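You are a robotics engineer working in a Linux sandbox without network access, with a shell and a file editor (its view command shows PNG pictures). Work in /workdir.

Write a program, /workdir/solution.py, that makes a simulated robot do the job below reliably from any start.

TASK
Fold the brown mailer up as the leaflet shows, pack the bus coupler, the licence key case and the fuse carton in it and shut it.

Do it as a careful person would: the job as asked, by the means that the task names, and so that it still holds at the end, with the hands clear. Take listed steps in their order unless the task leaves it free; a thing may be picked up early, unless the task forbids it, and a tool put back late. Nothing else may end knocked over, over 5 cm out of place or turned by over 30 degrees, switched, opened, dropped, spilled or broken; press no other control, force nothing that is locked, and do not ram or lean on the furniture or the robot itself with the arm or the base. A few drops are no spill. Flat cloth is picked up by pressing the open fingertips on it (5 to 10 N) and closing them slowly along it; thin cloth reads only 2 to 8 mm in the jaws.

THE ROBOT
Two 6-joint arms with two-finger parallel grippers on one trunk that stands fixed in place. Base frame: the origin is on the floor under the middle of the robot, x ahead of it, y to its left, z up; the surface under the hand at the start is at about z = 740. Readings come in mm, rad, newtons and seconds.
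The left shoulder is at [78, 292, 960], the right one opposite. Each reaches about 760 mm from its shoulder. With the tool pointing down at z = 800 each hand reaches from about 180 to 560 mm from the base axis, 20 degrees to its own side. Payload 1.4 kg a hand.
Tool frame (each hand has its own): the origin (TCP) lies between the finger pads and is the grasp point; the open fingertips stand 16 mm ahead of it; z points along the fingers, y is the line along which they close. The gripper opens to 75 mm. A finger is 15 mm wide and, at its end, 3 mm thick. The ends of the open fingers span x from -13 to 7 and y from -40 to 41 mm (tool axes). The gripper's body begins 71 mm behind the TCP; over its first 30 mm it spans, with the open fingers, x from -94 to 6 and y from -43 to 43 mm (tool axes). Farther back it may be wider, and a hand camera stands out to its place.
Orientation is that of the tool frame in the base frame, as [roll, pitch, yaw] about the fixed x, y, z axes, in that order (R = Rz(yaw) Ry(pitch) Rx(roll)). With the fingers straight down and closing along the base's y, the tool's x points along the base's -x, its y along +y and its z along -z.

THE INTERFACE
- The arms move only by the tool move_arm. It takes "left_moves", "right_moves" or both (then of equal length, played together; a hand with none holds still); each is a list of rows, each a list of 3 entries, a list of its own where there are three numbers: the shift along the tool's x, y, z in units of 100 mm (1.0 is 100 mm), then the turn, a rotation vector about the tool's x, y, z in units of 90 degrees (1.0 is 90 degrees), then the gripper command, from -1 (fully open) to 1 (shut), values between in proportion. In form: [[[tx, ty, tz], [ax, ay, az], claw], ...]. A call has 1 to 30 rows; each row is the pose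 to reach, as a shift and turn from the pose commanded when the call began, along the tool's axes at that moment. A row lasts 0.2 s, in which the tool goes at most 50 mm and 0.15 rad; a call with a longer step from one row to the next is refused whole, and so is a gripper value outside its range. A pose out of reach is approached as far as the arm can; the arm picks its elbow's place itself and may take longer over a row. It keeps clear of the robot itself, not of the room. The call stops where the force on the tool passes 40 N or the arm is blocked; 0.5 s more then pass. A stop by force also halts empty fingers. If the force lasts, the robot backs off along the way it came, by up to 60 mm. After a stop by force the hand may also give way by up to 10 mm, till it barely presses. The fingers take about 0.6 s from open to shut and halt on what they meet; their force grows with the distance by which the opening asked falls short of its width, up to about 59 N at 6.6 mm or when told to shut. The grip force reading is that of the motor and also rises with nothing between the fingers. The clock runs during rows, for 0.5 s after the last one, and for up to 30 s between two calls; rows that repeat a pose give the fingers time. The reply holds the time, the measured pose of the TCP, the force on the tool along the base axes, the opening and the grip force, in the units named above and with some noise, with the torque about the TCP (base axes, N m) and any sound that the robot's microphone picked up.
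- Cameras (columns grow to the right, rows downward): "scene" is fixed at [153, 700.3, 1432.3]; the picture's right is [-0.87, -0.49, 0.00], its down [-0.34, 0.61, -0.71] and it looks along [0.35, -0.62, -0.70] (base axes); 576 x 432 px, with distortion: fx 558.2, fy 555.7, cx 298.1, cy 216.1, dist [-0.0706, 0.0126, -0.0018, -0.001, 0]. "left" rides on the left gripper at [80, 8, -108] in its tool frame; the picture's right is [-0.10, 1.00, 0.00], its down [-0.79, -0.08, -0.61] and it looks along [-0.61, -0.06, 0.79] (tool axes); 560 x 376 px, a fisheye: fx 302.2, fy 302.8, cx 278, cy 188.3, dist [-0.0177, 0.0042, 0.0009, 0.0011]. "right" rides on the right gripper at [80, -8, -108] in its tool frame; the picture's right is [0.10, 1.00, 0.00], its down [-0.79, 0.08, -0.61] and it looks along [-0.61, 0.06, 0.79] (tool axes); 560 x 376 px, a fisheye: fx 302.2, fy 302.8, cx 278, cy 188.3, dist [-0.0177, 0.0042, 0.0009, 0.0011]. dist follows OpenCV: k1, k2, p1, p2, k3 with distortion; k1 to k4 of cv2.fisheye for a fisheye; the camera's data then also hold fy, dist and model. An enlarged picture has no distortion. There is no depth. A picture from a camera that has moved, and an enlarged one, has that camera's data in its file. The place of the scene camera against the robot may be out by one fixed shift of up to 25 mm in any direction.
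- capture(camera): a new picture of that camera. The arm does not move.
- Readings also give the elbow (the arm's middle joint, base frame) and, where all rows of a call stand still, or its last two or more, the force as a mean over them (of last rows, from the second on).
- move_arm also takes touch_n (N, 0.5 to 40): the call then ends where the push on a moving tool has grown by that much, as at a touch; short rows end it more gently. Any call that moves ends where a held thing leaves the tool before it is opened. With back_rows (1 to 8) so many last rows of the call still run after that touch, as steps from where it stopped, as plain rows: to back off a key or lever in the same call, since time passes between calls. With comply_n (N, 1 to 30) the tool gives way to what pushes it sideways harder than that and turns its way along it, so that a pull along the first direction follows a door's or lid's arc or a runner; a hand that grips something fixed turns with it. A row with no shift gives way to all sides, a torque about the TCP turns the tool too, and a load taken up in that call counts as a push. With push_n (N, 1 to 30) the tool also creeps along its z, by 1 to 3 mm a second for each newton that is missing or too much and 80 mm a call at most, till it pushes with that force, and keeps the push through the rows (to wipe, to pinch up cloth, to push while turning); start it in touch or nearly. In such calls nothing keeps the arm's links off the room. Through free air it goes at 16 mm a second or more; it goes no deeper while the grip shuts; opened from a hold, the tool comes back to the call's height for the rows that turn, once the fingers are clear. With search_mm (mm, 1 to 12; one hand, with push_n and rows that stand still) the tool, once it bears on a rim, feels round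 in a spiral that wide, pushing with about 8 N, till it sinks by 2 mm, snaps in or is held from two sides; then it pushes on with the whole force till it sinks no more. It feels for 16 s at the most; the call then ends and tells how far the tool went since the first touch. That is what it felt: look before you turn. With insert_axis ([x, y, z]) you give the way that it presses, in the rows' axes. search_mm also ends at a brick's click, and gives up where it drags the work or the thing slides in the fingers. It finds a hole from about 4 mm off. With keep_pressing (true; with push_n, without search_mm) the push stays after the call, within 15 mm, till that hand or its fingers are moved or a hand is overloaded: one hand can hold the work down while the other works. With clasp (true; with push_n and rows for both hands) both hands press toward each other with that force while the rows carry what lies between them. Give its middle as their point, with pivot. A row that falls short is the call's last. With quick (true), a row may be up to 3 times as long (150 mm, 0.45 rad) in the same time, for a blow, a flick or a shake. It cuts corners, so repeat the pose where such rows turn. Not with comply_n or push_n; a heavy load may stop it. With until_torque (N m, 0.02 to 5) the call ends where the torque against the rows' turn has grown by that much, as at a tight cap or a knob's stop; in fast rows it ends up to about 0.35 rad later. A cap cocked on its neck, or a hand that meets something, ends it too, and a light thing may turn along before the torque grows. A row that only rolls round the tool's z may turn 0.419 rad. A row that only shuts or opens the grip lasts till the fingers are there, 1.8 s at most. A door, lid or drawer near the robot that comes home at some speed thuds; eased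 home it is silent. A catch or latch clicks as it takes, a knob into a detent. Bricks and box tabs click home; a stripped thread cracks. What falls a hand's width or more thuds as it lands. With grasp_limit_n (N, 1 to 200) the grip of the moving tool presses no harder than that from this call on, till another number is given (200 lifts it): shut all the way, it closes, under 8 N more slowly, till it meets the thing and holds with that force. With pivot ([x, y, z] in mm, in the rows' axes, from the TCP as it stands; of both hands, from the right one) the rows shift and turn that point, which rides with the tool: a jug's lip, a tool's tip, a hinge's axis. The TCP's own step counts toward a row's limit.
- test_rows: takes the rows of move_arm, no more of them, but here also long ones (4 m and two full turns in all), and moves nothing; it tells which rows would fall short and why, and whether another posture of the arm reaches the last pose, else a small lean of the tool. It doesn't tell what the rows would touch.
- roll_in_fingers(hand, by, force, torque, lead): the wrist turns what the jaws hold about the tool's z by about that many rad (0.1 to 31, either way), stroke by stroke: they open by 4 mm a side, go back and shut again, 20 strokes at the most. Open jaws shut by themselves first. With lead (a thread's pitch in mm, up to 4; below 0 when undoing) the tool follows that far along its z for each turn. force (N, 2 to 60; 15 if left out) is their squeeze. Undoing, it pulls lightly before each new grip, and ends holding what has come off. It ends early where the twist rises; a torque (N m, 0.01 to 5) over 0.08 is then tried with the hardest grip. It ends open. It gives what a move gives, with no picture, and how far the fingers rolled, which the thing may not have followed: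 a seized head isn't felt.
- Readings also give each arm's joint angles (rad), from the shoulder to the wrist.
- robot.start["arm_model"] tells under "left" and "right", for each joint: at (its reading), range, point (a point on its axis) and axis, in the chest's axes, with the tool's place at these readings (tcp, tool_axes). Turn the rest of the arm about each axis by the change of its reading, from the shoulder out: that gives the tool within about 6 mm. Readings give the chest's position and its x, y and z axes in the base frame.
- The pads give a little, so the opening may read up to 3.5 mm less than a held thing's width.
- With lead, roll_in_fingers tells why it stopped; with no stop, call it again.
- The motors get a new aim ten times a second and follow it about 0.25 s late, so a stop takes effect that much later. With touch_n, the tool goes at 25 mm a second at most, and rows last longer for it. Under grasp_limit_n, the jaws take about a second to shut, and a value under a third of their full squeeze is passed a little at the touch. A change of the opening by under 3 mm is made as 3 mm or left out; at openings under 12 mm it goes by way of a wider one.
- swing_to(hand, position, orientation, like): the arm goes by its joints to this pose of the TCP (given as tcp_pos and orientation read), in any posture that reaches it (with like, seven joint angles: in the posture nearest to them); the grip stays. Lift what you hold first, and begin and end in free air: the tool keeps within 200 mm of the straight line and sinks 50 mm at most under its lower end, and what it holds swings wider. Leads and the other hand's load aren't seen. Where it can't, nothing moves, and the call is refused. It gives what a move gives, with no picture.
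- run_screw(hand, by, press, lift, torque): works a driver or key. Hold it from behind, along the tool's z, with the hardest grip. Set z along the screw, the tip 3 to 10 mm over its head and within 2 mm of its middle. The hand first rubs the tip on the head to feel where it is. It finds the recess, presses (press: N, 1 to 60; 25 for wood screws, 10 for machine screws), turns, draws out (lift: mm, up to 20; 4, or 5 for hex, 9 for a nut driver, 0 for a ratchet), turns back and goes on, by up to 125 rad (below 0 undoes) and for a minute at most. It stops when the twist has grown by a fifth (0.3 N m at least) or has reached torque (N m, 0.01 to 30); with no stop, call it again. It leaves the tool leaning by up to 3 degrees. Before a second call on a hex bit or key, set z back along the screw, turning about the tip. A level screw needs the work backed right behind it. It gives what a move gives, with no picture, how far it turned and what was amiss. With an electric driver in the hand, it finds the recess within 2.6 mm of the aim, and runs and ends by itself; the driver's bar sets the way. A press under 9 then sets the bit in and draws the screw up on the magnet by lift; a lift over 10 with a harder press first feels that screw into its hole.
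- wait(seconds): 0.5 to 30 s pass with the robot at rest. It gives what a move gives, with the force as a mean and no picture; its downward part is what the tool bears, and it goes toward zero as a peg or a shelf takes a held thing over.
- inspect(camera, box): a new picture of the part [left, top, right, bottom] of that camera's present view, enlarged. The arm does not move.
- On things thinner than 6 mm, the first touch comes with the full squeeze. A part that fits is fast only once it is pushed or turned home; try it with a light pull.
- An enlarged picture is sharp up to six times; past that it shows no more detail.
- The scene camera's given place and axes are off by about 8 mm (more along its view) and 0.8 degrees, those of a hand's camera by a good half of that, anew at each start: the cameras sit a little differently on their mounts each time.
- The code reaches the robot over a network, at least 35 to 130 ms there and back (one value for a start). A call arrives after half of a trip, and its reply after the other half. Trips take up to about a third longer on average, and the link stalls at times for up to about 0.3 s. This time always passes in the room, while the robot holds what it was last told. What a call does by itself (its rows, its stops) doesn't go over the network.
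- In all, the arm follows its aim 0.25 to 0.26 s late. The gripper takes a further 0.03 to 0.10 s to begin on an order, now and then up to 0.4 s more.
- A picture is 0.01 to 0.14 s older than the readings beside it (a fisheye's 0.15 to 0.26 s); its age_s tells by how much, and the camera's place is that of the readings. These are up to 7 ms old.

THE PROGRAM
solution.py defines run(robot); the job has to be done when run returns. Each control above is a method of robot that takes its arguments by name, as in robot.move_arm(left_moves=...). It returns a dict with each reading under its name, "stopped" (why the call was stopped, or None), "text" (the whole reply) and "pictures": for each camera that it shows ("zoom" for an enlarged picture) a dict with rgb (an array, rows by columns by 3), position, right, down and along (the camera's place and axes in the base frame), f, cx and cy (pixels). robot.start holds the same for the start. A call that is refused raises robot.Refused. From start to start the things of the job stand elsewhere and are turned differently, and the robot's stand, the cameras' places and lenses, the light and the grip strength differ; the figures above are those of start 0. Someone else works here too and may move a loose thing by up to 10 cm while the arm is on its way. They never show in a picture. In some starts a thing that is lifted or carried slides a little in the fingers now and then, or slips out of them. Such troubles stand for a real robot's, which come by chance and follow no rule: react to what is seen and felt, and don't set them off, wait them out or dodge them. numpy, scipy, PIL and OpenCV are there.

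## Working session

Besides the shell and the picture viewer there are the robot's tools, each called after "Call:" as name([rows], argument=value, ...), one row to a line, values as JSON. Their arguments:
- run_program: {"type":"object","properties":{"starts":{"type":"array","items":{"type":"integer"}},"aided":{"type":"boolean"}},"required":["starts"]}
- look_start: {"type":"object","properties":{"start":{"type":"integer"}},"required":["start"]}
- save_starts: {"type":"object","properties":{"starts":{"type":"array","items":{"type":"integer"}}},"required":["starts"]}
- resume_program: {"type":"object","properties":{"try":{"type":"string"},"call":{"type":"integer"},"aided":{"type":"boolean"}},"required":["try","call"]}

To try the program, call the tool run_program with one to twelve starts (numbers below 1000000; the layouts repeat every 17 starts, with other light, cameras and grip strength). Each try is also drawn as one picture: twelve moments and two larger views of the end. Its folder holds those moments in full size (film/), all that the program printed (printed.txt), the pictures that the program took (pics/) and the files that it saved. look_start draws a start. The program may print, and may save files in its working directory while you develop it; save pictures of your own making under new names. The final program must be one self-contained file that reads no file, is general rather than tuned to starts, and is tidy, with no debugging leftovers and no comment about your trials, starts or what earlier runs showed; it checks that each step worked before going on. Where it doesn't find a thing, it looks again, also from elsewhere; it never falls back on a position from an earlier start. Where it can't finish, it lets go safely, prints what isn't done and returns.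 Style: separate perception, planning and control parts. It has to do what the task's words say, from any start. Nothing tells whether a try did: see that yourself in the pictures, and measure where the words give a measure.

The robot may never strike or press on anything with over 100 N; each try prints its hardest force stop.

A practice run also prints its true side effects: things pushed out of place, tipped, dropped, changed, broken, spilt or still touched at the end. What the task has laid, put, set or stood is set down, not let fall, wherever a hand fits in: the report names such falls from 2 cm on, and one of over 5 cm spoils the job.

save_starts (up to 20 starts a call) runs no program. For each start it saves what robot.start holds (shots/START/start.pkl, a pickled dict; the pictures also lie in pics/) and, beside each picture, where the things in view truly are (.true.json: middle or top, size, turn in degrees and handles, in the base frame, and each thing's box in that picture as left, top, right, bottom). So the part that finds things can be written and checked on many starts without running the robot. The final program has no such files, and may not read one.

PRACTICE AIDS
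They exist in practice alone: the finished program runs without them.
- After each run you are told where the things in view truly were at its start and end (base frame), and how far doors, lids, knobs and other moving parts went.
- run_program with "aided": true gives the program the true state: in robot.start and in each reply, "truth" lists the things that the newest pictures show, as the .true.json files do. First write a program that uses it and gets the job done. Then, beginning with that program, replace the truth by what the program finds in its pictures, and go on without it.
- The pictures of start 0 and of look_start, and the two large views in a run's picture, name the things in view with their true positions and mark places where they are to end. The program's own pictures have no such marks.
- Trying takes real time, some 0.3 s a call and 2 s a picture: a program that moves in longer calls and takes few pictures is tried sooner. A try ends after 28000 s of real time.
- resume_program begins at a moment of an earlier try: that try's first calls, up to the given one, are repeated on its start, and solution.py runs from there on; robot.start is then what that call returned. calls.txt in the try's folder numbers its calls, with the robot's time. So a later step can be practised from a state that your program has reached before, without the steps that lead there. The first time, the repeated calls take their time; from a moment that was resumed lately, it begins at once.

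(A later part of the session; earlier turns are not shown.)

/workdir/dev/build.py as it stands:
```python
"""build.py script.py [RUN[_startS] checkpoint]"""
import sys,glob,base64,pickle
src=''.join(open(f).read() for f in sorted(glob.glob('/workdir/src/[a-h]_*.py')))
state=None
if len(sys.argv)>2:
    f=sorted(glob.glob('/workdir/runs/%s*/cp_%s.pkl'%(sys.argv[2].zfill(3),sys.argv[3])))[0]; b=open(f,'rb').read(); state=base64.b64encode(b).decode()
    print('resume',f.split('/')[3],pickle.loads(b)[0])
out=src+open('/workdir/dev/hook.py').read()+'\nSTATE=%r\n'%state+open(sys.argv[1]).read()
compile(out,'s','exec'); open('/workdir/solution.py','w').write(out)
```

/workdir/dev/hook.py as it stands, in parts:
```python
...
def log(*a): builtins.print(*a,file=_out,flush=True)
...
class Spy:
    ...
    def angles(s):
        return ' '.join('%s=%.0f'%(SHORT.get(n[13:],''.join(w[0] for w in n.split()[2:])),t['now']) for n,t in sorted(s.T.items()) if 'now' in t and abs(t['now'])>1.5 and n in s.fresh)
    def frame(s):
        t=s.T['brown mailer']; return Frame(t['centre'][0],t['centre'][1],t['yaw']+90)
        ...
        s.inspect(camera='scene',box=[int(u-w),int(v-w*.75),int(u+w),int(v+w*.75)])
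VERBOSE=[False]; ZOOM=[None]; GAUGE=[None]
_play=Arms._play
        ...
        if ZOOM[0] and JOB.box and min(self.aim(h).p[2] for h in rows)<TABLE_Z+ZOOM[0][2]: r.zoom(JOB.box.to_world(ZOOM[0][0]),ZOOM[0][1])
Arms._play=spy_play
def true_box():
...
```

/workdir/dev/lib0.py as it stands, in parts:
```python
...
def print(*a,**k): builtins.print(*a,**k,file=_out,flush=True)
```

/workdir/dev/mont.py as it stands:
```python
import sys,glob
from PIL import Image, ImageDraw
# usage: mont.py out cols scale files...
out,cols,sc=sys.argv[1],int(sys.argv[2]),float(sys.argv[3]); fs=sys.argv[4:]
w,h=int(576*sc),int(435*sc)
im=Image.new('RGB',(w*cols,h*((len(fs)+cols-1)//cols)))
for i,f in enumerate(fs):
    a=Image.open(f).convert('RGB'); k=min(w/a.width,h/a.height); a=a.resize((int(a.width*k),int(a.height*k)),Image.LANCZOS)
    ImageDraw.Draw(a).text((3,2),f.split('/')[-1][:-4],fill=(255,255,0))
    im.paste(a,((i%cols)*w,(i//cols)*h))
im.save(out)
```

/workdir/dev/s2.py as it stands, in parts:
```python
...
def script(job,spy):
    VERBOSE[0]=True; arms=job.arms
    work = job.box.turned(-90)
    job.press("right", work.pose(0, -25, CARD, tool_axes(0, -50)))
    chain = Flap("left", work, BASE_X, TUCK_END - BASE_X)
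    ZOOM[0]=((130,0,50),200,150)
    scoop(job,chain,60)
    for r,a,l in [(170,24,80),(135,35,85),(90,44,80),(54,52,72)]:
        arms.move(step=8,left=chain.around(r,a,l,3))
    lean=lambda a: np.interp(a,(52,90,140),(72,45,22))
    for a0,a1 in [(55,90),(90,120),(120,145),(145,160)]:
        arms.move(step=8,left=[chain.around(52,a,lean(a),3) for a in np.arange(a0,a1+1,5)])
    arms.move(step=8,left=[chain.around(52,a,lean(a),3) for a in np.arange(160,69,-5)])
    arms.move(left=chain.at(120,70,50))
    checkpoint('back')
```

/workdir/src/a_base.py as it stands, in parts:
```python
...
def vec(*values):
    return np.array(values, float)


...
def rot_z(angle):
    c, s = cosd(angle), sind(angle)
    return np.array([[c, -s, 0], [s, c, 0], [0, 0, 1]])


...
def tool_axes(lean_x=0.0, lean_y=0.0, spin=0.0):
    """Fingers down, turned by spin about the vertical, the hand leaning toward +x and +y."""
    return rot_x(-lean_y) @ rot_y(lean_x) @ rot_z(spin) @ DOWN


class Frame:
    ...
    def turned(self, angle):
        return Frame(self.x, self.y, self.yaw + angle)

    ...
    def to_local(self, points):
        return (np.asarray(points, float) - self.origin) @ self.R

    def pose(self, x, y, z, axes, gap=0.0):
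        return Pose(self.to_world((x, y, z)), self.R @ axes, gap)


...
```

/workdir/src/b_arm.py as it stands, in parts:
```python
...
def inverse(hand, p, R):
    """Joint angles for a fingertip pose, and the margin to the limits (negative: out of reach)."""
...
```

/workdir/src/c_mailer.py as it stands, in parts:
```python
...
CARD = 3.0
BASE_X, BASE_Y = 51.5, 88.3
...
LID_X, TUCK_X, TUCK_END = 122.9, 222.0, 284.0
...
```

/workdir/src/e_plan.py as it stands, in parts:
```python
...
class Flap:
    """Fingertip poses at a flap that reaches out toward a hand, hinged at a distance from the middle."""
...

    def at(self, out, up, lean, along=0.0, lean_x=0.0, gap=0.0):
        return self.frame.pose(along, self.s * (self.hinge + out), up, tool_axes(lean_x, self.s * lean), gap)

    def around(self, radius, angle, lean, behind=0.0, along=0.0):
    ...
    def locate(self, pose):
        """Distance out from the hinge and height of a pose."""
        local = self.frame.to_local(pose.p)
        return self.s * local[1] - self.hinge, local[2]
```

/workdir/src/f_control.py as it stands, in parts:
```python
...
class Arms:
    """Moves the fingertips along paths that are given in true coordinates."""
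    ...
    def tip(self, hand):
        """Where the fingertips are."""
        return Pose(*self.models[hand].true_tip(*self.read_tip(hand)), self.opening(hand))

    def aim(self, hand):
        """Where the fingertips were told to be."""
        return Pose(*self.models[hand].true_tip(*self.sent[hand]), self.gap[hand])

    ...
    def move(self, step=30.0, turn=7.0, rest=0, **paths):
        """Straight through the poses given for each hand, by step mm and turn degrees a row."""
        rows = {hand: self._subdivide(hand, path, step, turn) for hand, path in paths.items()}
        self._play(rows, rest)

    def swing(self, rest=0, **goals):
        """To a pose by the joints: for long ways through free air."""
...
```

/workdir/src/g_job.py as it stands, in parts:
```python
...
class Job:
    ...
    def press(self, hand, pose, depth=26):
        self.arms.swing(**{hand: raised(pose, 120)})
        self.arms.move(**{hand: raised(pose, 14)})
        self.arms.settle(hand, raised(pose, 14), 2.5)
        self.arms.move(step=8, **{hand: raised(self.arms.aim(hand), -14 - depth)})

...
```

```bash
cd /workdir; cat runs/023_start14/out.txt; ls runs/023_start14/pics; cat runs/023_start14/calls.txt | tail -8 | cut -c1-200
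```

```text
96 r [-25   0 123] [-1  0  3] g0/0 |  | [-2 -3  2] -0
97 r [-25   0  17] [0 2 3] g0/0 |  | [-2 -3  2] -0
98 r [-25  -2  14] [1 0 2] g0/0 |  | [-2 -3  2] -0
99 r [-25  -2 -26] [ 9 -4 28] g0/0 |  | [-1 -3  1] 1
100 l [298   0  60] [0 1 1] g0/0 |  | [-1 -3  1] 1
103 l [298   0  -6] [ 1 -1  2] g0/0 |  | [-1 -3  1] 1
105 l [264   0  -7] [24 -3  3] g0/0 |  | [-1 -3  1] 1
107 l [262   0  23] [25 -2 -3] g0/0 | B=3 L=3 | [-1 -3  1] 1
109 l [260   0  38] [23 -2 -6] g0/0 | B=5 L=6 T=2 | [-2 -3  1] 1
cent call last):
  File "solution.py", line 871, in run
    try: script(JOB,spy)
         ~~~~~~^^^^^^^^^
  File "solution.py", line 893, in script
    scoop(job,chain,60)
    ~~~~~^^^^^^^^^^^^^^
  File "solution.py", line 886, in scoop
    arms.move(step=3,turn=4,**{hand:[edge(height,72)]})
    ~~~~~~~~~^^^^^^^^^^^^^^^^^^^^^^^^^^^^^^^^^^^^^^^^^^
  File "solution.py", line 597, in move
    rows = {hand: self._subdivide(hand, path, step, turn) for hand, path in paths.items()}
                  ~~~~~~~~~~~~~~~^^^^^^^^^^^^^^^^^^^^^^^^
  File "solution.py", line 634, in _subdivide
    rows.append(Pose(*forward(hand, self._joints(hand, pose)), pose.gap))
                                    ~~~~~~~~~~~~^^^^^^^^^^^^
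  File "solution.py", line 623, in _joints
    raise Failure(f"the {hand} hand does not reach {np.round(pose.p)}")
<run_path>.Failure: the left hand does not reach [472. 262. 786.]

128_scene.json
128_scene.png
129_zoom.json
129_zoom.png
131_zoom.json
131_zoom.png
133_zoom.json
133_zoom.png
135_zoom.json
135_zoom.png
138_zoom.json
138_zoom.png
103 198.5 s move_arm
104 198.6 s inspect
105 201.0 s move_arm
106 201.1 s inspect
107 204.9 s move_arm
108 205.0 s inspect
109 207.4 s move_arm
110 207.5 s inspect
```

```bash
cd /workdir/dev; cat > lib.py <<'E'
import glob
exec(''.join(open(f).read() for f in sorted(glob.glob('/workdir/src/[a-h]_*.py'))))
np.set_printoptions(suppress=True,precision=2,linewidth=200)
E
cat > /tmp/t.py <<'E'
exec(open('/workdir/dev/lib.py').read())
for x in (350,400,450,480):
  for y in (100,260,330):
    print(x,y,end=': ')
    for lean in (5,40,55,70,85):
        out=[]
        for lx in (0,-15,-30):
            q,m=inverse('left',vec(x,y,790),tool_axes(lx,lean)); out.append('%.2f'%m)
        print(lean,'/'.join(out),end='  ')
    print()
for lean in (5,40,55,70,85): print(inverse('left',vec(470,260,790),rot_z(-6)@tool_axes(0,lean)))
E
python3 /tmp/t.py
```

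```text
350 100: 5 0.81/0.97/0.72  40 0.86/0.65/0.39  55 0.59/0.58/0.32  70 0.32/0.45/-0.01  85 0.07/-0.18/-0.58  
350 260: 5 0.86/0.74/0.45  40 0.77/0.78/0.47  55 0.60/0.56/0.52  70 0.28/0.34/0.27  85 -0.25/0.08/0.04  
350 330: 5 0.84/0.75/0.47  40 0.56/0.80/0.67  55 0.32/0.60/0.49  70 -0.02/0.31/0.30  85 -0.46/-0.23/0.08  
400 100: 5 0.70/1.07/0.89  40 0.86/0.88/0.59  55 0.59/0.69/0.53  70 0.32/0.44/0.22  85 0.06/0.04/-0.34  
400 260: 5 0.76/0.96/0.65  40 0.68/0.81/0.66  55 0.51/0.55/0.54  70 0.17/0.32/0.29  85 -0.45/0.04/0.07  
400 330: 5 0.74/0.97/0.66  40 0.47/0.80/0.73  55 0.22/0.58/0.49  70 -0.16/0.29/0.27  85 -0.76/-0.37/0.09  
450 100: 5 0.55/0.97/1.09  40 0.85/0.95/0.81  55 0.59/0.68/0.75  70 0.32/0.44/0.41  85 0.06/0.23/-0.13  
450 260: 5 0.63/1.05/0.86  40 0.55/0.81/0.82  55 0.38/0.55/0.56  70 0.01/0.31/0.32  85 -0.83/0.04/0.12  
450 330: 5 0.61/1.03/0.88  40 0.34/0.80/0.75  55 0.06/0.56/0.50  70 -0.54/0.25/0.27  85 -0.91/-0.61/0.05  
480 100: 5 0.32/0.90/1.23  40 0.74/0.94/0.95  55 0.58/0.68/0.85  70 0.32/0.44/0.52  85 0.06/0.27/-0.01  
480 260: 5 0.53/0.99/1.00  40 0.45/0.82/0.83  55 0.27/0.55/0.57  70 -0.17/0.30/0.33  85 -0.83/0.06/0.14  
480 330: 5 0.51/0.96/1.02  40 0.22/0.77/0.76  55 -0.13/0.56/0.51  70 -0.52/0.20/0.27  85 -0.92/-0.75/0.04  
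(array([ 0.06,  0.86,  1.3 ,  0.98,  1.48, -0.04]), np.float64(0.5536104186570023))
(array([-0.15,  1.06,  1.1 ,  1.19,  0.9 , -0.33]), np.float64(0.34705575423587076))
(array([-0.22,  1.26,  0.87,  1.44,  0.68, -0.53]), np.float64(0.09600444815583753))
(array([-0.26,  1.68,  0.24,  2.  ,  0.5 , -0.84]), np.float64(-0.46561046079618373))
(array([-0.28,  1.82,  0.24,  2.43,  0.39, -1.36]), np.float64(-0.889211925340847))
```

```bash
cd /workdir/dev; python3 - <<'E'
import re
s=open('../src/e_plan.py').read()
s=s.replace('''    def at(self, out, up, lean, along=0.0, lean_x=0.0, gap=0.0):
        return self.frame.pose(along, self.s * (self.hinge + out), up, tool_axes(lean_x, self.s * lean), gap)
''','''    def at(self, out, up, lean, along=0.0, gap=0.0):
        axes = tool_axes(np.interp(lean, (10, 70), (0, -22)), self.s * lean)
        return self.frame.pose(along, self.s * (self.hinge + out), up, axes, gap)
''')
open('../src/e_plan.py','w').write(s)
s=open('s2.py').read()
s=s.replace("[(170,24,80),(135,35,85),(90,44,80),(54,52,72)]","[(170,26,75),(135,40,75),(90,48,75),(54,55,72)]")
open('s2.py','w').write(s)
E
python3 build.py s2.py 22 side
```

```text
resume 022_start14 95
```

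Call:
resume_program(try="022_start14", call=95, aided=true)

```text
start 14: the program ran to its end; ended at 232 s after 37 calls; force stops 0; side effects: parcel box is still touched; picture: runs/024_start14/film.png
truly, at the start (base frame, mm): brown mailer middle [437.0, -77.0, 741.0], turned -55.0 degrees; bus coupler middle [336.0, -365.0, 748.0], turned 114.0 degrees; brown mailer inside top [440.0, -74.0, 743.0], turned -55.0 degrees; licence key case middle [458.0, -339.0, 748.0], turned -165.0 degrees; fuse carton middle [471.0, 195.0, 748.0], turned -151.0 degrees; brown mailer right front ear middle [429.0, -214.0, 741.0], turned to -0.0 degrees (shut 90.0, open 0.0); brown mailer left inner wall middle [321.0, 87.0, 741.0], turned to -0.0 degrees (shut 90.0, open 0.0); brown mailer left wall top middle [343.0, 56.0, 741.0], turned to -0.0 degrees (shut 90.0, open 0.0); brown mailer left front ear middle [305.0, -38.0, 741.0], turned to -0.0 degrees (shut 90.0, open 0.0); brown mailer left outer wall middle [366.0, 25.0, 741.0], turned to -0.0 degrees (shut 90.0, open 0.0); brown mailer front wall middle [366.0, -127.0, 741.0], turned to 0.0 degrees (shut 90.0, open 0.0); brown mailer right outer wall middle [508.0, -178.0, 741.0], turned to -0.0 degrees (shut 90.0, open 0.0); brown mailer right wall top middle [531.0, -210.0, 741.0], turned to -0.0 degrees (shut 90.0, open 0.0); brown mailer right inner wall middle [552.0, -241.0, 741.0], turned to -0.0 degrees (shut 90.0, open 0.0); brown mailer left back ear middle [445.0, 61.0, 741.0], turned to 0.0 degrees (shut 90.0, open 0.0); folded blue t-shirt middle [495.0, -562.0, 771.0], turned -89.0 degrees
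truly, at the end (base frame, mm): brown mailer middle [451.0, 1.0, 741.0], turned -6.0 degrees; bus coupler middle [336.0, -365.0, 748.0], turned 114.0 degrees; brown mailer inside top [451.0, 5.0, 743.0], turned -6.0 degrees; licence key case middle [458.0, -339.0, 748.0], turned -165.0 degrees; fuse carton middle [366.0, 260.0, 748.0], turned 175.0 degrees; brown mailer front wall middle [442.0, -85.0, 742.0], turned to 0.1 degrees (shut 90.0, open 0.0); brown mailer lid middle [469.0, 173.0, 742.0], turned to -0.3 degrees (shut 90.0, open 0.0); brown mailer tuck flap middle [477.0, 254.0, 742.0], turned to 0.9 degrees (shut 90.0, open 0.0); brown mailer back wall middle [460.0, 88.0, 742.0], turned to 0.2 degrees (shut 90.0, open 0.0); brown mailer right front ear middle [549.0, -95.0, 742.0], turned to 0.1 degrees (shut 90.0, open 0.0); brown mailer right outer wall middle [574.0, -12.0, 741.0], turned to 0.0 degrees (shut 90.0, open 0.0); brown mailer left front ear middle [335.0, -73.0, 742.0], turned to 0.2 degrees (shut 90.0, open 0.0); brown mailer left lid wing middle [366.0, 183.0, 742.0], turned to 0.3 degrees (shut 90.0, open 0.0); brown mailer left outer wall middle [327.0, 14.0, 742.0], turned to 0.1 degrees (shut 90.0, open 0.0); brown mailer right lid wing middle [571.0, 161.0, 742.0], turned to 0.1 degrees (shut 90.0, open 0.0); brown mailer right back ear middle [567.0, 75.0, 742.0], turned to 0.1 degrees (shut 90.0, open 0.0)
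truly, parts that move: brown mailer right front ear turns from 90 (shut) to 0 (open) degrees: -0 at the start, -0 to 0.1 on the way, 0.1 at the end; brown mailer left inner wall turns from 90 (shut) to 0 (open) degrees: -0 at the start, -0 to -0 on the way, 0 at the end; brown mailer left wall top turns from 90 (shut) to 0 (open) degrees: -0 at the start, -0 to -0 on the way, 0 at the end; brown mailer left front ear turns from 90 (shut) to 0 (open) degrees: -0 at the start, -0 to 0.2 on the way, 0.2 at the end; brown mailer left outer wall turns from 90 (shut) to 0 (open) degrees: -0 at the start, -0 to 0.1 on the way, 0.1 at the end; brown mailer front wall turns from 90 (shut) to 0 (open) degrees: 0 at the start, 0 to 0.1 on the way, 0.1 at the end; brown mailer right outer wall turns from 90 (shut) to 0 (open) degrees: -0 at the start, -0 to -0 on the way, 0 at the end; brown mailer right wall top turns from 90 (shut) to 0 (open) degrees: -0 at the start, -0 to -0 on the way, 0 at the end
```

```bash
cd /workdir; cat runs/024_start14/out.txt; python3 dev/mont.py tmp/m.png 4 0.7 runs/024_start14/pics/*zoom.png
```

```text
96 r [-25   0 123] [-2  1  2] g0/0 |  | [-2 -3  2] -0
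97 r [-25   0  17] [1 1 2] g0/0 |  | [-2 -3  2] -0
98 r [-26  -1  15] [1 1 2] g0/0 |  | [-2 -3  2] -0
99 r [-26  -1 -25] [10 -3 28] g0/0 |  | [-1 -3  1] 1
100 l [298   0  60] [0 1 2] g0/0 |  | [-1 -3  1] 1
103 l [298   0  -6] [ 1 -1  3] g0/0 |  | [-1 -3  1] 1
105 l [264   0  -6] [24 -2  2] g0/0 |  | [-1 -3  1] 1
107 l [262   0  24] [24 -1 -3] g0/0 | B=3 L=3 | [-2 -3  1] 1
109 l [260   0  39] [22 -4 -3] g0/0 | B=5 L=6 T=2 | [-4 -4  1] -0
111 l [256   0  54] [-1  0  1] g0/0 |  | [-4 -4  1] -0
113 l [206   0  73] [ 0  1 -1] g0/0 |  | [-4 -4  1] -0
115 l [157   0  86] [ 0  0 -1] g0/0 |  | [-4 -4  1] -0
117 l [114   0  66] [1 0 2] g0/0 |  | [-4 -4  1] -0
119 l [85  0 44] [0 1 3] g0/0 |  | [-4 -4  1] -0
121 l [54  0 54] [ 1  2 -2] g0/0 |  | [-4 -4  1] -0
123 l [28  0 48] [0 0 3] g0/0 |  | [-4 -4  1] -0
125 l [11  0 34] [0 0 2] g0/0 |  | [-4 -4  1] -0
127 l [ 4  0 22] [0 0 2] g0/0 |  | [-4 -4  1] -0
129 l [72  0 49] [ 0 -1  3] g0/0 |  | [-4 -4  1] -0
131 l [171   0  70] [-2  1  1] g0/0 |  | [-4 -4  1] -0
== checkpoint back call 132 t=232 (447.1, 5.4, 84.4 deg) (451.0, 1.0, 84.0 deg) 
```

View /workdir/tmp/m.png

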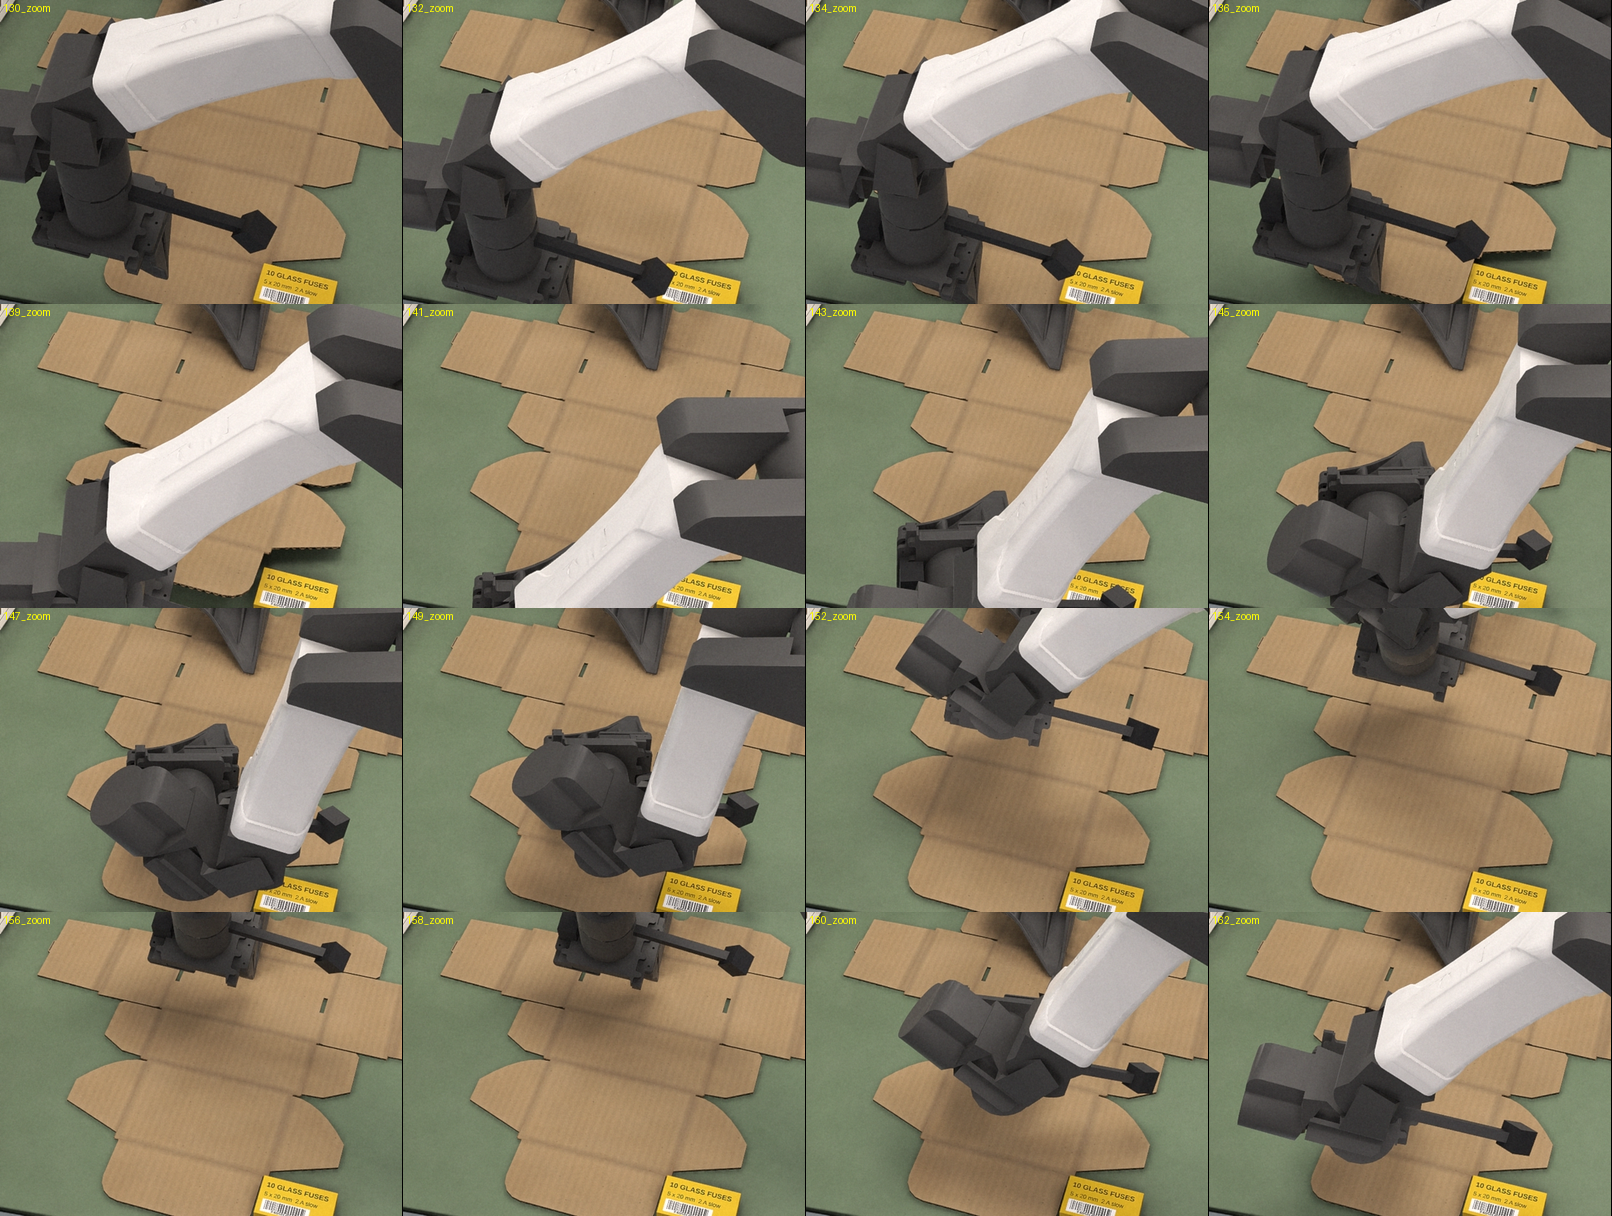

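```bash
cd /workdir/dev; python3 - <<'E'
s=open('hook.py').read()
s=s.replace("GAUGE=[None]","GAUGE=[None]; HZ=[None]")
s=s.replace("Arms._play=spy_play","""        if HZ[0]:
            h,w=HZ[0]; r.inspect(camera=h,box=[max(0,278-w),max(0,164-int(w*.75)),min(560,278+w),min(376,164+int(w*.75))]) if w else r.capture(camera=h)
Arms._play=spy_play""")
open('hook.py','w').write(s)
E
cat > s3.py <<'E'
def script(job,spy):
    VERBOSE[0]=True; arms=job.arms
    work = job.box.turned(-90)
    job.press("right", work.pose(0, -25, CARD, tool_axes(0, -50)))
    flap = Flap("left", work, BASE_X, TUCK_END - BASE_X); hand='left'
    arms.swing(**{hand: flap.at(flap.length + 14, 60, 5)})
    arms.move(step=12, **{hand: [flap.at(flap.length + 14, 10, 5), flap.at(flap.length + 14, -6, 5)]})
    floor = flap.locate(arms.tip(hand))[1] - 3
    radius = flap.length - 20
    HZ[0]=('left',45)
    arms.move(step=5, rest=1, **{hand: [flap.at(flap.length + 12, floor, 5), flap.at(radius, floor, 5)]})
    def edge(z,lean): return flap.at(np.sqrt(flap.length**2-z*z)-20, floor+z, lean)
    for z,l in [(15,5),(30,5),(40,20),(45,35),(48,45),(50,52),(52,59),(54,66),(56,72)]:
        arms.move(step=3,turn=4,rest=1,**{hand:[edge(z,l)]})
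E
python3 build.py s3.py 22 side
```

```text
resume 022_start14 95
```

Call:
resume_program(try="022_start14", call=95, aided=true)

```text
start 14: the program ran to its end; ended at 215 s after 26 calls; force stops 0; side effects: parcel box is still touched; picture: runs/025_start14/film.png
truly, at the start (base frame, mm): brown mailer middle [437.0, -77.0, 741.0], turned -55.0 degrees; bus coupler middle [336.0, -365.0, 748.0], turned 114.0 degrees; brown mailer inside top [440.0, -74.0, 743.0], turned -55.0 degrees; licence key case middle [458.0, -339.0, 748.0], turned -165.0 degrees; fuse carton middle [471.0, 195.0, 748.0], turned -151.0 degrees; brown mailer right front ear middle [429.0, -214.0, 741.0], turned to -0.0 degrees (shut 90.0, open 0.0); brown mailer left inner wall middle [321.0, 87.0, 741.0], turned to -0.0 degrees (shut 90.0, open 0.0); brown mailer left wall top middle [343.0, 56.0, 741.0], turned to -0.0 degrees (shut 90.0, open 0.0); brown mailer left front ear middle [305.0, -38.0, 741.0], turned to -0.0 degrees (shut 90.0, open 0.0); brown mailer left outer wall middle [366.0, 25.0, 741.0], turned to -0.0 degrees (shut 90.0, open 0.0); brown mailer front wall middle [366.0, -127.0, 741.0], turned to 0.0 degrees (shut 90.0, open 0.0); brown mailer right outer wall middle [508.0, -178.0, 741.0], turned to -0.0 degrees (shut 90.0, open 0.0); brown mailer right wall top middle [531.0, -210.0, 741.0], turned to -0.0 degrees (shut 90.0, open 0.0); brown mailer right inner wall middle [552.0, -241.0, 741.0], turned to -0.0 degrees (shut 90.0, open 0.0); brown mailer left back ear middle [445.0, 61.0, 741.0], turned to 0.0 degrees (shut 90.0, open 0.0); folded blue t-shirt middle [495.0, -562.0, 771.0], turned -89.0 degrees
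truly, at the end (base frame, mm): brown mailer middle [451.0, 1.0, 741.0], turned -6.0 degrees; bus coupler middle [336.0, -365.0, 748.0], turned 114.0 degrees; brown mailer inside top [451.0, 5.0, 743.0], turned -6.0 degrees; licence key case middle [458.0, -339.0, 748.0], turned -165.0 degrees; fuse carton middle [366.0, 260.0, 748.0], turned 175.0 degrees; brown mailer front wall middle [442.0, -85.0, 742.0], turned to 0.2 degrees (shut 90.0, open 0.0); brown mailer tuck flap middle [477.0, 253.0, 742.0], turned to 0.9 degrees (shut 90.0, open 0.0); brown mailer back wall middle [460.0, 87.0, 742.0], turned to 0.2 degrees (shut 90.0, open 0.0); brown mailer right front ear middle [549.0, -95.0, 742.0], turned to 0.2 degrees (shut 90.0, open 0.0); brown mailer lid middle [469.0, 172.0, 742.0], turned to -0.3 degrees (shut 90.0, open 0.0); brown mailer right outer wall middle [574.0, -12.0, 741.0], turned to 0.0 degrees (shut 90.0, open 0.0); brown mailer left front ear middle [335.0, -73.0, 742.0], turned to 0.2 degrees (shut 90.0, open 0.0); brown mailer left outer wall middle [327.0, 14.0, 742.0], turned to 0.1 degrees (shut 90.0, open 0.0); brown mailer right back ear middle [567.0, 75.0, 742.0], turned to 0.1 degrees (shut 90.0, open 0.0); brown mailer left lid wing middle [366.0, 182.0, 742.0], turned to 0.2 degrees (shut 90.0, open 0.0); brown mailer right wall top middle [613.0, -16.0, 742.0], turned to 0.0 degrees (shut 90.0, open 0.0)
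truly, parts that move: brown mailer right front ear turns from 90 (shut) to 0 (open) degrees: -0 at the start, -0 to 0.2 on the way, 0.2 at the end; brown mailer left inner wall turns from 90 (shut) to 0 (open) degrees: -0 at the start, -0 to -0 on the way, 0 at the end; brown mailer left wall top turns from 90 (shut) to 0 (open) degrees: -0 at the start, -0 to -0 on the way, 0 at the end; brown mailer left front ear turns from 90 (shut) to 0 (open) degrees: -0 at the start, -0 to 0.2 on the way, 0.2 at the end; brown mailer left outer wall turns from 90 (shut) to 0 (open) degrees: -0 at the start, -0 to 0.1 on the way, 0.1 at the end; brown mailer front wall turns from 90 (shut) to 0 (open) degrees: 0 at the start, 0 to 0.2 on the way, 0.2 at the end; brown mailer right outer wall turns from 90 (shut) to 0 (open) degrees: -0 at the start, -0 to 0.1 on the way, 0 at the end; brown mailer right wall top turns from 90 (shut) to 0 (open) degrees: -0 at the start, -0 to -0 on the way, 0 at the end
```

```bash
cd /workdir; cat runs/025_start14/out.txt; python3 dev/mont.py tmp/m.png 4 0.65 runs/025_start14/pics/*zoom.png
```

```text
96 r [-25   0 123] [-2  1  2] g0/0 |  | [-2 -3  2] -0
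97 r [-25   0  17] [1 1 2] g0/0 |  | [-2 -3  2] -0
98 r [-26  -1  15] [1 1 2] g0/0 |  | [-2 -3  2] -0
99 r [-26  -1 -25] [10 -3 28] g0/0 |  | [-1 -3  1] 1
100 l [298   0  60] [0 1 2] g0/0 |  | [-1 -3  1] 1
101 l [298   0  -6] [ 0 -2  3] g0/0 |  | [-1 -3  1] 1
102 l [264   0  -6] [24 -2  2] g0/0 |  | [-1 -3  1] 1
104 l [264   0   9] [24 -1 -4] g0/0 |  | [-2 -3  1] 1
106 l [262   0  24] [24 -1 -4] g0/0 | B=3 L=4 | [-2 -3  1] 1
108 l [261   0  34] [24 -1 -5] g0/0 | B=4 L=5 | [-2 -3  1] 1
110 l [260   0  39] [23 -3 -6] g0/0 | B=5 L=6 T=2 | [-3 -3  1] -0
112 l [259   0  42] [ 5 -1  1] g0/0 |  | [-4 -4  1] -0
114 l [259   0  44] [ 0 -1  1] g0/0 |  | [-4 -4  1] -0
116 l [258   0  46] [-1  0  1] g0/0 |  | [-4 -4  1] -0
118 l [258   0  48] [-1  1  1] g0/0 |  | [-4 -4  1] -0
120 l [257   0  50] [0 0 1] g0/0 |  | [-4 -4  1] -0
```

View /workdir/tmp/m.png

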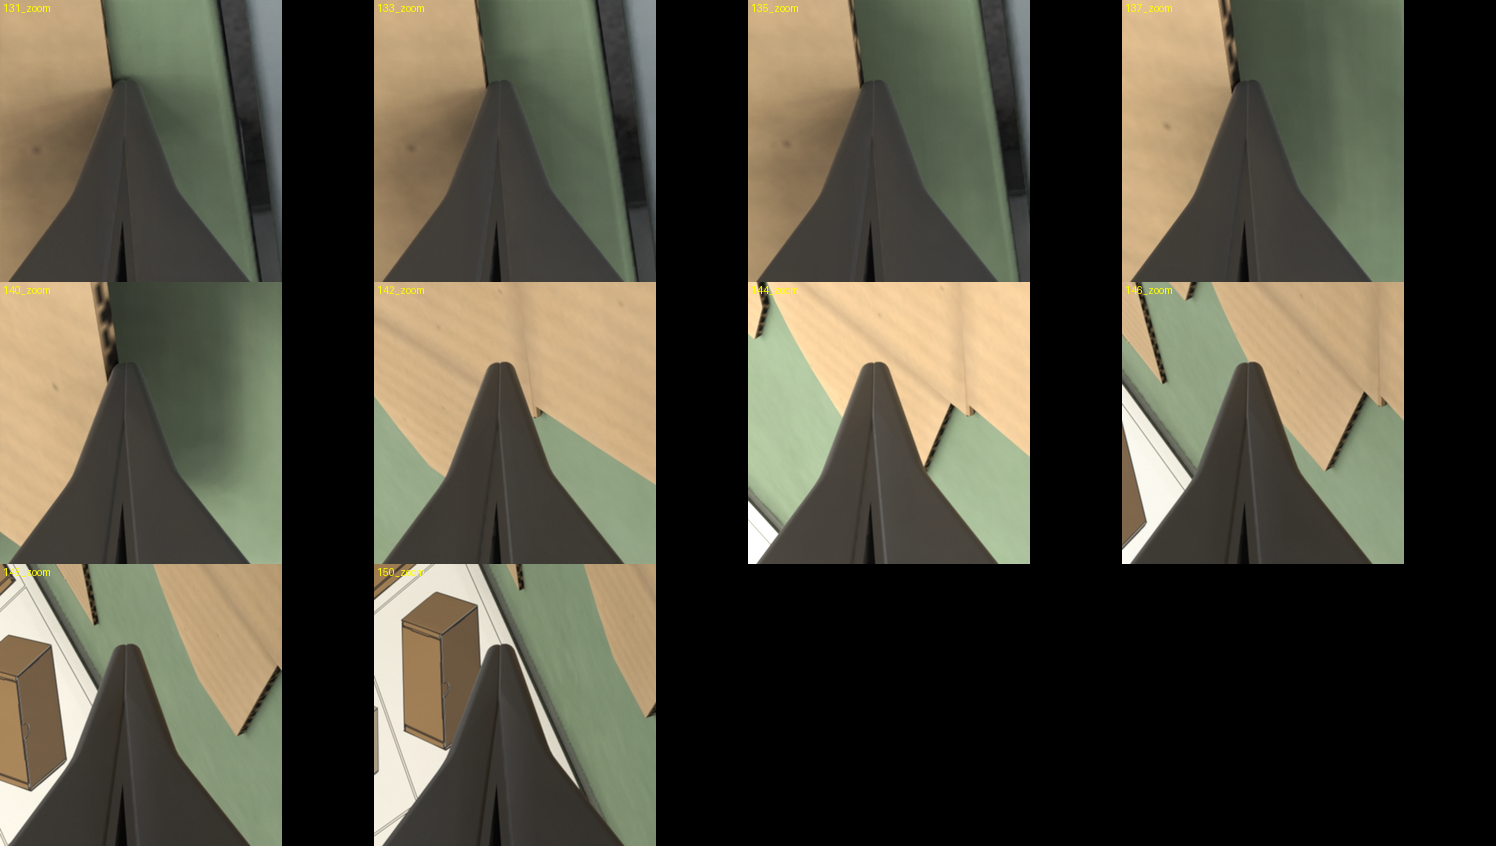

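```bash
cd /workdir/dev; cat > s3.py <<'E'
def script(job,spy):
    VERBOSE[0]=True; arms=job.arms
    work = job.box.turned(-90)
    job.press("right", work.pose(0, -25, CARD, tool_axes(0, -50)))
    flap = Flap("left", work, BASE_X, TUCK_END - BASE_X); hand='left'
    arms.swing(**{hand: flap.at(flap.length + 14, 60, 5)})
    def start(lean=5):
        global floor
        arms.move(**{hand: flap.at(flap.length + 14, 40, lean)})
        arms.move(step=12, **{hand: [flap.at(flap.length + 14, 10, lean), flap.at(flap.length + 14, -8, lean)]})
        floor = flap.locate(arms.tip(hand))[1] - 3
        arms.move(step=5, **{hand: [flap.at(flap.length + 12, floor, lean), flap.at(flap.length-20, floor, lean)]})
    def edge(z,lean,pre=20): return flap.at(np.sqrt(flap.length**2-z*z)-pre, floor+z, lean)
    log('hold'); start()
    arms.move(step=8,**{hand:[edge(z,5) for z in (4,8,14,20,30,40)]})
    for i in range(4): arms.move(rest=18,**{hand:edge(40,5)})
    arms.move(step=8,**{hand:[flap.at(flap.length+10,30,5)]})
    log('fast'); start()
    arms.move(step=12,turn=8.4,**{hand:[edge(z,5) for z in (4,8,14,20)]+[edge(60,72)]})
    HZ[0]=('left',45)
    arms.move(step=12,turn=8.4,**{hand:[edge(62,72,25)]})
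E
python3 build.py s3.py 22 side
```

```text
resume 022_start14 95
```

Call:
resume_program(try="022_start14", call=95, aided=true)

```text
start 14: the program ran to its end; ended at 231 s after 20 calls; force stops 0; side effects: parcel box is still touched; parcel box flap is still touched; picture: runs/026_start14/film.png
truly, at the start (base frame, mm): brown mailer middle [437.0, -77.0, 741.0], turned -55.0 degrees; bus coupler middle [336.0, -365.0, 748.0], turned 114.0 degrees; brown mailer inside top [440.0, -74.0, 743.0], turned -55.0 degrees; licence key case middle [458.0, -339.0, 748.0], turned -165.0 degrees; fuse carton middle [471.0, 195.0, 748.0], turned -151.0 degrees; brown mailer right front ear middle [429.0, -214.0, 741.0], turned to -0.0 degrees (shut 90.0, open 0.0); brown mailer left inner wall middle [321.0, 87.0, 741.0], turned to -0.0 degrees (shut 90.0, open 0.0); brown mailer left wall top middle [343.0, 56.0, 741.0], turned to -0.0 degrees (shut 90.0, open 0.0); brown mailer left front ear middle [305.0, -38.0, 741.0], turned to -0.0 degrees (shut 90.0, open 0.0); brown mailer left outer wall middle [366.0, 25.0, 741.0], turned to -0.0 degrees (shut 90.0, open 0.0); brown mailer front wall middle [366.0, -127.0, 741.0], turned to 0.0 degrees (shut 90.0, open 0.0); brown mailer right outer wall middle [508.0, -178.0, 741.0], turned to -0.0 degrees (shut 90.0, open 0.0); brown mailer right wall top middle [531.0, -210.0, 741.0], turned to -0.0 degrees (shut 90.0, open 0.0); brown mailer right inner wall middle [552.0, -241.0, 741.0], turned to -0.0 degrees (shut 90.0, open 0.0); brown mailer left back ear middle [445.0, 61.0, 741.0], turned to 0.0 degrees (shut 90.0, open 0.0); folded blue t-shirt middle [495.0, -562.0, 771.0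], turned -89.0 degrees
truly, at the end (base frame, mm): brown mailer middle [451.0, -1.0, 741.0], turned -6.0 degrees; bus coupler middle [336.0, -365.0, 748.0], turned 114.0 degrees; brown mailer inside top [452.0, 3.0, 743.0], turned -6.0 degrees; licence key case middle [458.0, -339.0, 748.0], turned -165.0 degrees; fuse carton middle [365.0, 261.0, 748.0], turned 174.0 degrees; brown mailer tuck flap middle [475.0, 244.0, 795.0], turned to 3.3 degrees (shut 90.0, open 0.0); brown mailer front wall middle [443.0, -88.0, 742.0], turned to 0.2 degrees (shut 90.0, open 0.0); brown mailer lid middle [468.0, 167.0, 769.0], turned to 8.2 degrees (shut 90.0, open 0.0); brown mailer back wall middle [460.0, 85.0, 747.0], turned to 9.6 degrees (shut 90.0, open 0.0); brown mailer right front ear middle [550.0, -97.0, 742.0], turned to 0.2 degrees (shut 90.0, open 0.0); brown mailer right outer wall middle [575.0, -13.0, 742.0], turned to 0.0 degrees (shut 90.0, open 0.0); brown mailer left front ear middle [336.0, -76.0, 742.0], turned to 0.2 degrees (shut 90.0, open 0.0); brown mailer left outer wall middle [328.0, 11.0, 742.0], turned to 0.1 degrees (shut 90.0, open 0.0); brown mailer left lid wing middle [365.0, 176.0, 769.0], turned to 0.4 degrees (shut 90.0, open 0.0); brown mailer right back ear middle [567.0, 73.0, 747.0], turned to 0.1 degrees (shut 90.0, open 0.0); brown mailer right lid wing middle [570.0, 156.0, 769.0], turned to 0.6 degrees (shut 90.0, open 0.0)
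truly, parts that move: brown mailer right front ear turns from 90 (shut) to 0 (open) degrees: -0 at the start, -0 to 0.2 on the way, 0.2 at the end; brown mailer left inner wall turns from 90 (shut) to 0 (open) degrees: -0 at the start, -0 to -0 on the way, 0 at the end; brown mailer left wall top turns from 90 (shut) to 0 (open) degrees: -0 at the start, -0 to -0 on the way, 0 at the end; brown mailer left front ear turns from 90 (shut) to 0 (open) degrees: -0 at the start, -0 to 0.2 on the way, 0.2 at the end; brown mailer left outer wall turns from 90 (shut) to 0 (open) degrees: -0 at the start, -0 to 0.1 on the way, 0.1 at the end; brown mailer front wall turns from 90 (shut) to 0 (open) degrees: 0 at the start, 0 to 0.2 on the way, 0.2 at the end; brown mailer right outer wall turns from 90 (shut) to 0 (open) degrees: -0 at the start, -0 to 0.1 on the way, 0 at the end; brown mailer right wall top turns from 90 (shut) to 0 (open) degrees: -0 at the start, -0 to -0 on the way, -0 at the end
```

```bash
cd /workdir; cat runs/026_start14/out.txt
```

```text
96 r [-25   0 123] [-2  1  2] g0/0 |  | [-2 -3  2] -0
97 r [-25   0  17] [0 2 2] g0/0 |  | [-2 -3  2] -0
98 r [-25  -2  15] [1 0 2] g0/0 |  | [-2 -3  2] -0
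99 r [-25  -2 -25] [10 -4 27] g0/0 |  | [-1 -3  1] 1
100 l [298   0  60] [0 1 2] g0/0 |  | [-1 -3  1] 1
hold
101 l [298   0  40] [ 0 -2  3] g0/0 |  | [-1 -3  1] 1
102 l [298   0  -8] [ 0 -2  4] g0/0 |  | [-1 -3  1] 1
103 l [264   0  -7] [24 -2  3] g0/0 |  | [-1 -3  1] 1
104 l [261   0  33] [23  0 -4] g0/0 | B=4 L=4 | [-3 -3  1] 1
105 l [261   0  33] [23  0 -4] g0/0 | B=4 L=5 T=2 | [-3 -3  1] 1
106 l [261   0  33] [23  0 -4] g0/0 | B=4 L=5 T=2 | [-3 -3  1] 1
107 l [261   0  33] [23  0 -4] g0/0 | B=4 L=5 T=2 | [-3 -3  1] 1
108 l [261   0  33] [23  0 -4] g0/0 | B=4 L=5 T=2 | [-3 -3  1] 1
109 l [294   0  30] [1 1 2] g0/0 |  | [-3 -4  1] 1
fast
110 l [298   0  40] [ 0  4 -3] g0/0 |  | [-3 -4  1] 1
111 l [298   0  -8] [1 0 4] g0/0 |  | [-3 -4  1] 1
112 l [264   0  -7] [22 -2  3] g0/0 |  | [-4 -4  1] 1
113 l [256   0  53] [ 3 -2 -2] g0/0 | B=10 L=8 T=3 | [-6 -4  1] -0
114 l [251   0  55] [ 4  1 -6] g0/0 | B=10 L=8 T=3 | [-6 -4  1] -0
```

```bash
cd /workdir/dev; cat > s3.py <<'E'
def script(job,spy):
    arms=job.arms
    work = job.box.turned(-90)
    job.press("right", work.pose(0, -25, CARD, tool_axes(0, -50)))
    flap = Flap("left", work, BASE_X, TUCK_END - BASE_X); hand='left'
    arms.swing(**{hand: flap.at(flap.length + 14, 60, 5)})
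    def at(out,z,lean,along,lx): return work.pose(along,BASE_X+out,z,tool_axes(lx,lean))
    def trial(along,lx0,lx1,turn,down,lean0=5):
        L=flap.length
        arms.move(**{hand: [at(L + 20, 40, lean0,along,lx0),at(L + 10, 10, lean0,along,lx0)]})
        arms.move(step=8, **{hand: at(L + 10, -14, lean0,along,lx0)})
        table = flap.locate(arms.tip(hand))[1]; floor=table-2
        arms.move(step=6, **{hand: [at(L + 10, floor, lean0,along,lx0), at(L-20, floor, lean0,along,lx0), at(L-20, floor-down, lean0,along,lx0)]})
        o,z=flap.locate(arms.tip(hand))
        def edge(z,lean,lx): return at(np.sqrt(L**2-z*z)-20, floor+z, lean,along,lx)
        arms.move(step=12,turn=turn,**{hand:[edge(z,lean0,lx0) for z in (0,4,8,14,20)]+[edge(48,52,lx1),edge(60,72,-22)]})
        log(along,lx0,lx1,turn,down,lean0,'table %.1f at edge %.1f z %.1f'%(table,o-L,z),'lag',np.round(work.R.T@(arms.tip(hand).p-arms.aim(hand).p)),spy.angles())
        arms.move(step=12,turn=8.4,**{hand:[at(L+15,45,55,along,-15)]})
    for lx0,lx1,turn,down in [(0,-15,8.4,10),(0,-15,4,10),(0,0,8.4,10),(-10,-15,8.4,10),(0,-15,8.4,0)]:
        for along in (-20,0,15): trial(along,lx0,lx1,turn,down)
    log(job.box.to_local(spy.T['brown mailer']['centre']))
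E
python3 build.py s3.py 22 side
```

```text
resume 022_start14 95
```

Call:
resume_program(try="022_start14", call=95, aided=true)

```text
start 14: the program ran to its end; ended at 297 s after 48 calls; force stops 0; side effects: parcel box is still touched; parcel box flap is still touched; picture: runs/027_start14/film.png
truly, at the start (base frame, mm): brown mailer middle [437.0, -77.0, 741.0], turned -55.0 degrees; bus coupler middle [336.0, -365.0, 748.0], turned 114.0 degrees; brown mailer inside top [440.0, -74.0, 743.0], turned -55.0 degrees; licence key case middle [458.0, -339.0, 748.0], turned -165.0 degrees; fuse carton middle [471.0, 195.0, 748.0], turned -151.0 degrees; brown mailer right front ear middle [429.0, -214.0, 741.0], turned to -0.0 degrees (shut 90.0, open 0.0); brown mailer left inner wall middle [321.0, 87.0, 741.0], turned to -0.0 degrees (shut 90.0, open 0.0); brown mailer left wall top middle [343.0, 56.0, 741.0], turned to -0.0 degrees (shut 90.0, open 0.0); brown mailer left front ear middle [305.0, -38.0, 741.0], turned to -0.0 degrees (shut 90.0, open 0.0); brown mailer left outer wall middle [366.0, 25.0, 741.0], turned to -0.0 degrees (shut 90.0, open 0.0); brown mailer front wall middle [366.0, -127.0, 741.0], turned to 0.0 degrees (shut 90.0, open 0.0); brown mailer right outer wall middle [508.0, -178.0, 741.0], turned to -0.0 degrees (shut 90.0, open 0.0); brown mailer right wall top middle [531.0, -210.0, 741.0], turned to -0.0 degrees (shut 90.0, open 0.0); brown mailer right inner wall middle [552.0, -241.0, 741.0], turned to -0.0 degrees (shut 90.0, open 0.0); brown mailer left back ear middle [445.0, 61.0, 741.0], turned to 0.0 degrees (shut 90.0, open 0.0); folded blue t-shirt middle [495.0, -562.0, 771.0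], turned -89.0 degrees
truly, at the end (base frame, mm): brown mailer middle [452.0, -6.0, 741.0], turned -5.0 degrees; bus coupler middle [336.0, -365.0, 748.0], turned 114.0 degrees; brown mailer inside top [452.0, -2.0, 743.0], turned -5.0 degrees; licence key case middle [458.0, -339.0, 748.0], turned -165.0 degrees; fuse carton middle [364.0, 260.0, 748.0], turned 175.0 degrees; brown mailer tuck flap middle [475.0, 247.0, 742.0], turned to 1.1 degrees (shut 90.0, open 0.0); brown mailer front wall middle [444.0, -92.0, 742.0], turned to 0.2 degrees (shut 90.0, open 0.0); brown mailer back wall middle [460.0, 81.0, 742.0], turned to 0.3 degrees (shut 90.0, open 0.0); brown mailer right outer wall middle [575.0, -17.0, 742.0], turned to 0.1 degrees (shut 90.0, open 0.0); brown mailer right front ear middle [551.0, -101.0, 742.0], turned to 0.2 degrees (shut 90.0, open 0.0); brown mailer lid middle [468.0, 166.0, 742.0], turned to -0.6 degrees (shut 90.0, open 0.0); brown mailer left front ear middle [337.0, -81.0, 742.0], turned to 0.2 degrees (shut 90.0, open 0.0); brown mailer left outer wall middle [328.0, 6.0, 742.0], turned to 0.0 degrees (shut 90.0, open 0.0); brown mailer right back ear middle [567.0, 70.0, 742.0], turned to 0.1 degrees (shut 90.0, open 0.0); brown mailer right lid wing middle [570.0, 156.0, 742.0], turned to 0.7 degrees (shut 90.0, open 0.0); brown mailer right wall top middle [614.0, -21.0, 742.0], turned to -0.0 degrees (shut 90.0, open 0.0)
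truly, parts that move: brown mailer right front ear turns from 90 (shut) to 0 (open) degrees: -0 at the start, -0 to 0.2 on the way, 0.2 at the end; brown mailer left inner wall turns from 90 (shut) to 0 (open) degrees: -0 at the start, -0 to -0 on the way, 0 at the end; brown mailer left wall top turns from 90 (shut) to 0 (open) degrees: -0 at the start, -0 to -0 on the way, 0 at the end; brown mailer left front ear turns from 90 (shut) to 0 (open) degrees: -0 at the start, -0 to 0.2 on the way, 0.2 at the end; brown mailer left outer wall turns from 90 (shut) to 0 (open) degrees: -0 at the start, -0 to 0.1 on the way, 0 at the end; brown mailer front wall turns from 90 (shut) to 0 (open) degrees: 0 at the start, 0 to 0.2 on the way, 0.2 at the end; brown mailer right outer wall turns from 90 (shut) to 0 (open) degrees: -0 at the start, -0 to 0.1 on the way, 0.1 at the end; brown mailer right wall top turns from 90 (shut) to 0 (open) degrees: -0 at the start, -0 to -0 on the way, -0 at the end
```

```bash
cd /workdir; cat runs/027_start14/out.txt
```

```text
-20 0 -15 8.4 10 5 table -4.1 at edge 3.8 z -4.0 lag [-1. -2.  0.] 
0 0 -15 8.4 10 5 table -4.4 at edge 0.5 z -4.1 lag [ 1.  4. -2.] B=10 L=8 T=3
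15 0 -15 8.4 10 5 table -4.5 at edge -0.4 z -4.5 lag [ 1.  4. -1.] B=10 L=8 T=3
-20 0 -15 4 10 5 table -4.6 at edge -1.2 z -4.3 lag [ 2.  3. -1.] B=10 L=8 T=3
0 0 -15 4 10 5 table -4.4 at edge -1.8 z -4.6 lag [ 0.  4. -3.] B=9 L=8 T=3
15 0 -15 4 10 5 table -4.3 at edge -2.4 z -4.3 lag [ 2.  4. -1.] B=10 L=8 T=3
-20 0 0 8.4 10 5 table -4.1 at edge -2.9 z -4.3 lag [-1.  2. -7.] B=9 L=8 T=3
0 0 0 8.4 10 5 table -4.3 at edge -4.1 z -4.2 lag [ 0.  3. -6.] B=9 L=8 T=3
urn,down)
                             ~~~~~^^^^^^^^^^^^^^^^^^^^^^^^^
  File "solution.py", line 894, in trial
    arms.move(step=12,turn=turn,**{hand:[edge(z,lean0,lx0) for z in (0,4,8,14,20)]+[edge(48,52,lx1),edge(60,72,-22)]})
    ~~~~~~~~~^^^^^^^^^^^^^^^^^^^^^^^^^^^^^^^^^^^^^^^^^^^^^^^^^^^^^^^^^^^^^^^^^^^^^^^^^^^^^^^^^^^^^^^^^^^^^^^^^^^^^^^^^
  File "solution.py", line 598, in move
    rows = {hand: self._subdivide(hand, path, step, turn) for hand, path in paths.items()}
                  ~~~~~~~~~~~~~~~^^^^^^^^^^^^^^^^^^^^^^^^
  File "solution.py", line 635, in _subdivide
    rows.append(Pose(*forward(hand, self._joints(hand, pose)), pose.gap))
                                    ~~~~~~~~~~~~^^^^^^^^^^^^
  File "solution.py", line 624, in _joints
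    raise Failure(f"the {hand} hand does not reach {np.round(pose.p)}")
<run_path>.Failure: the left hand does not reach [487. 262. 782.]
```

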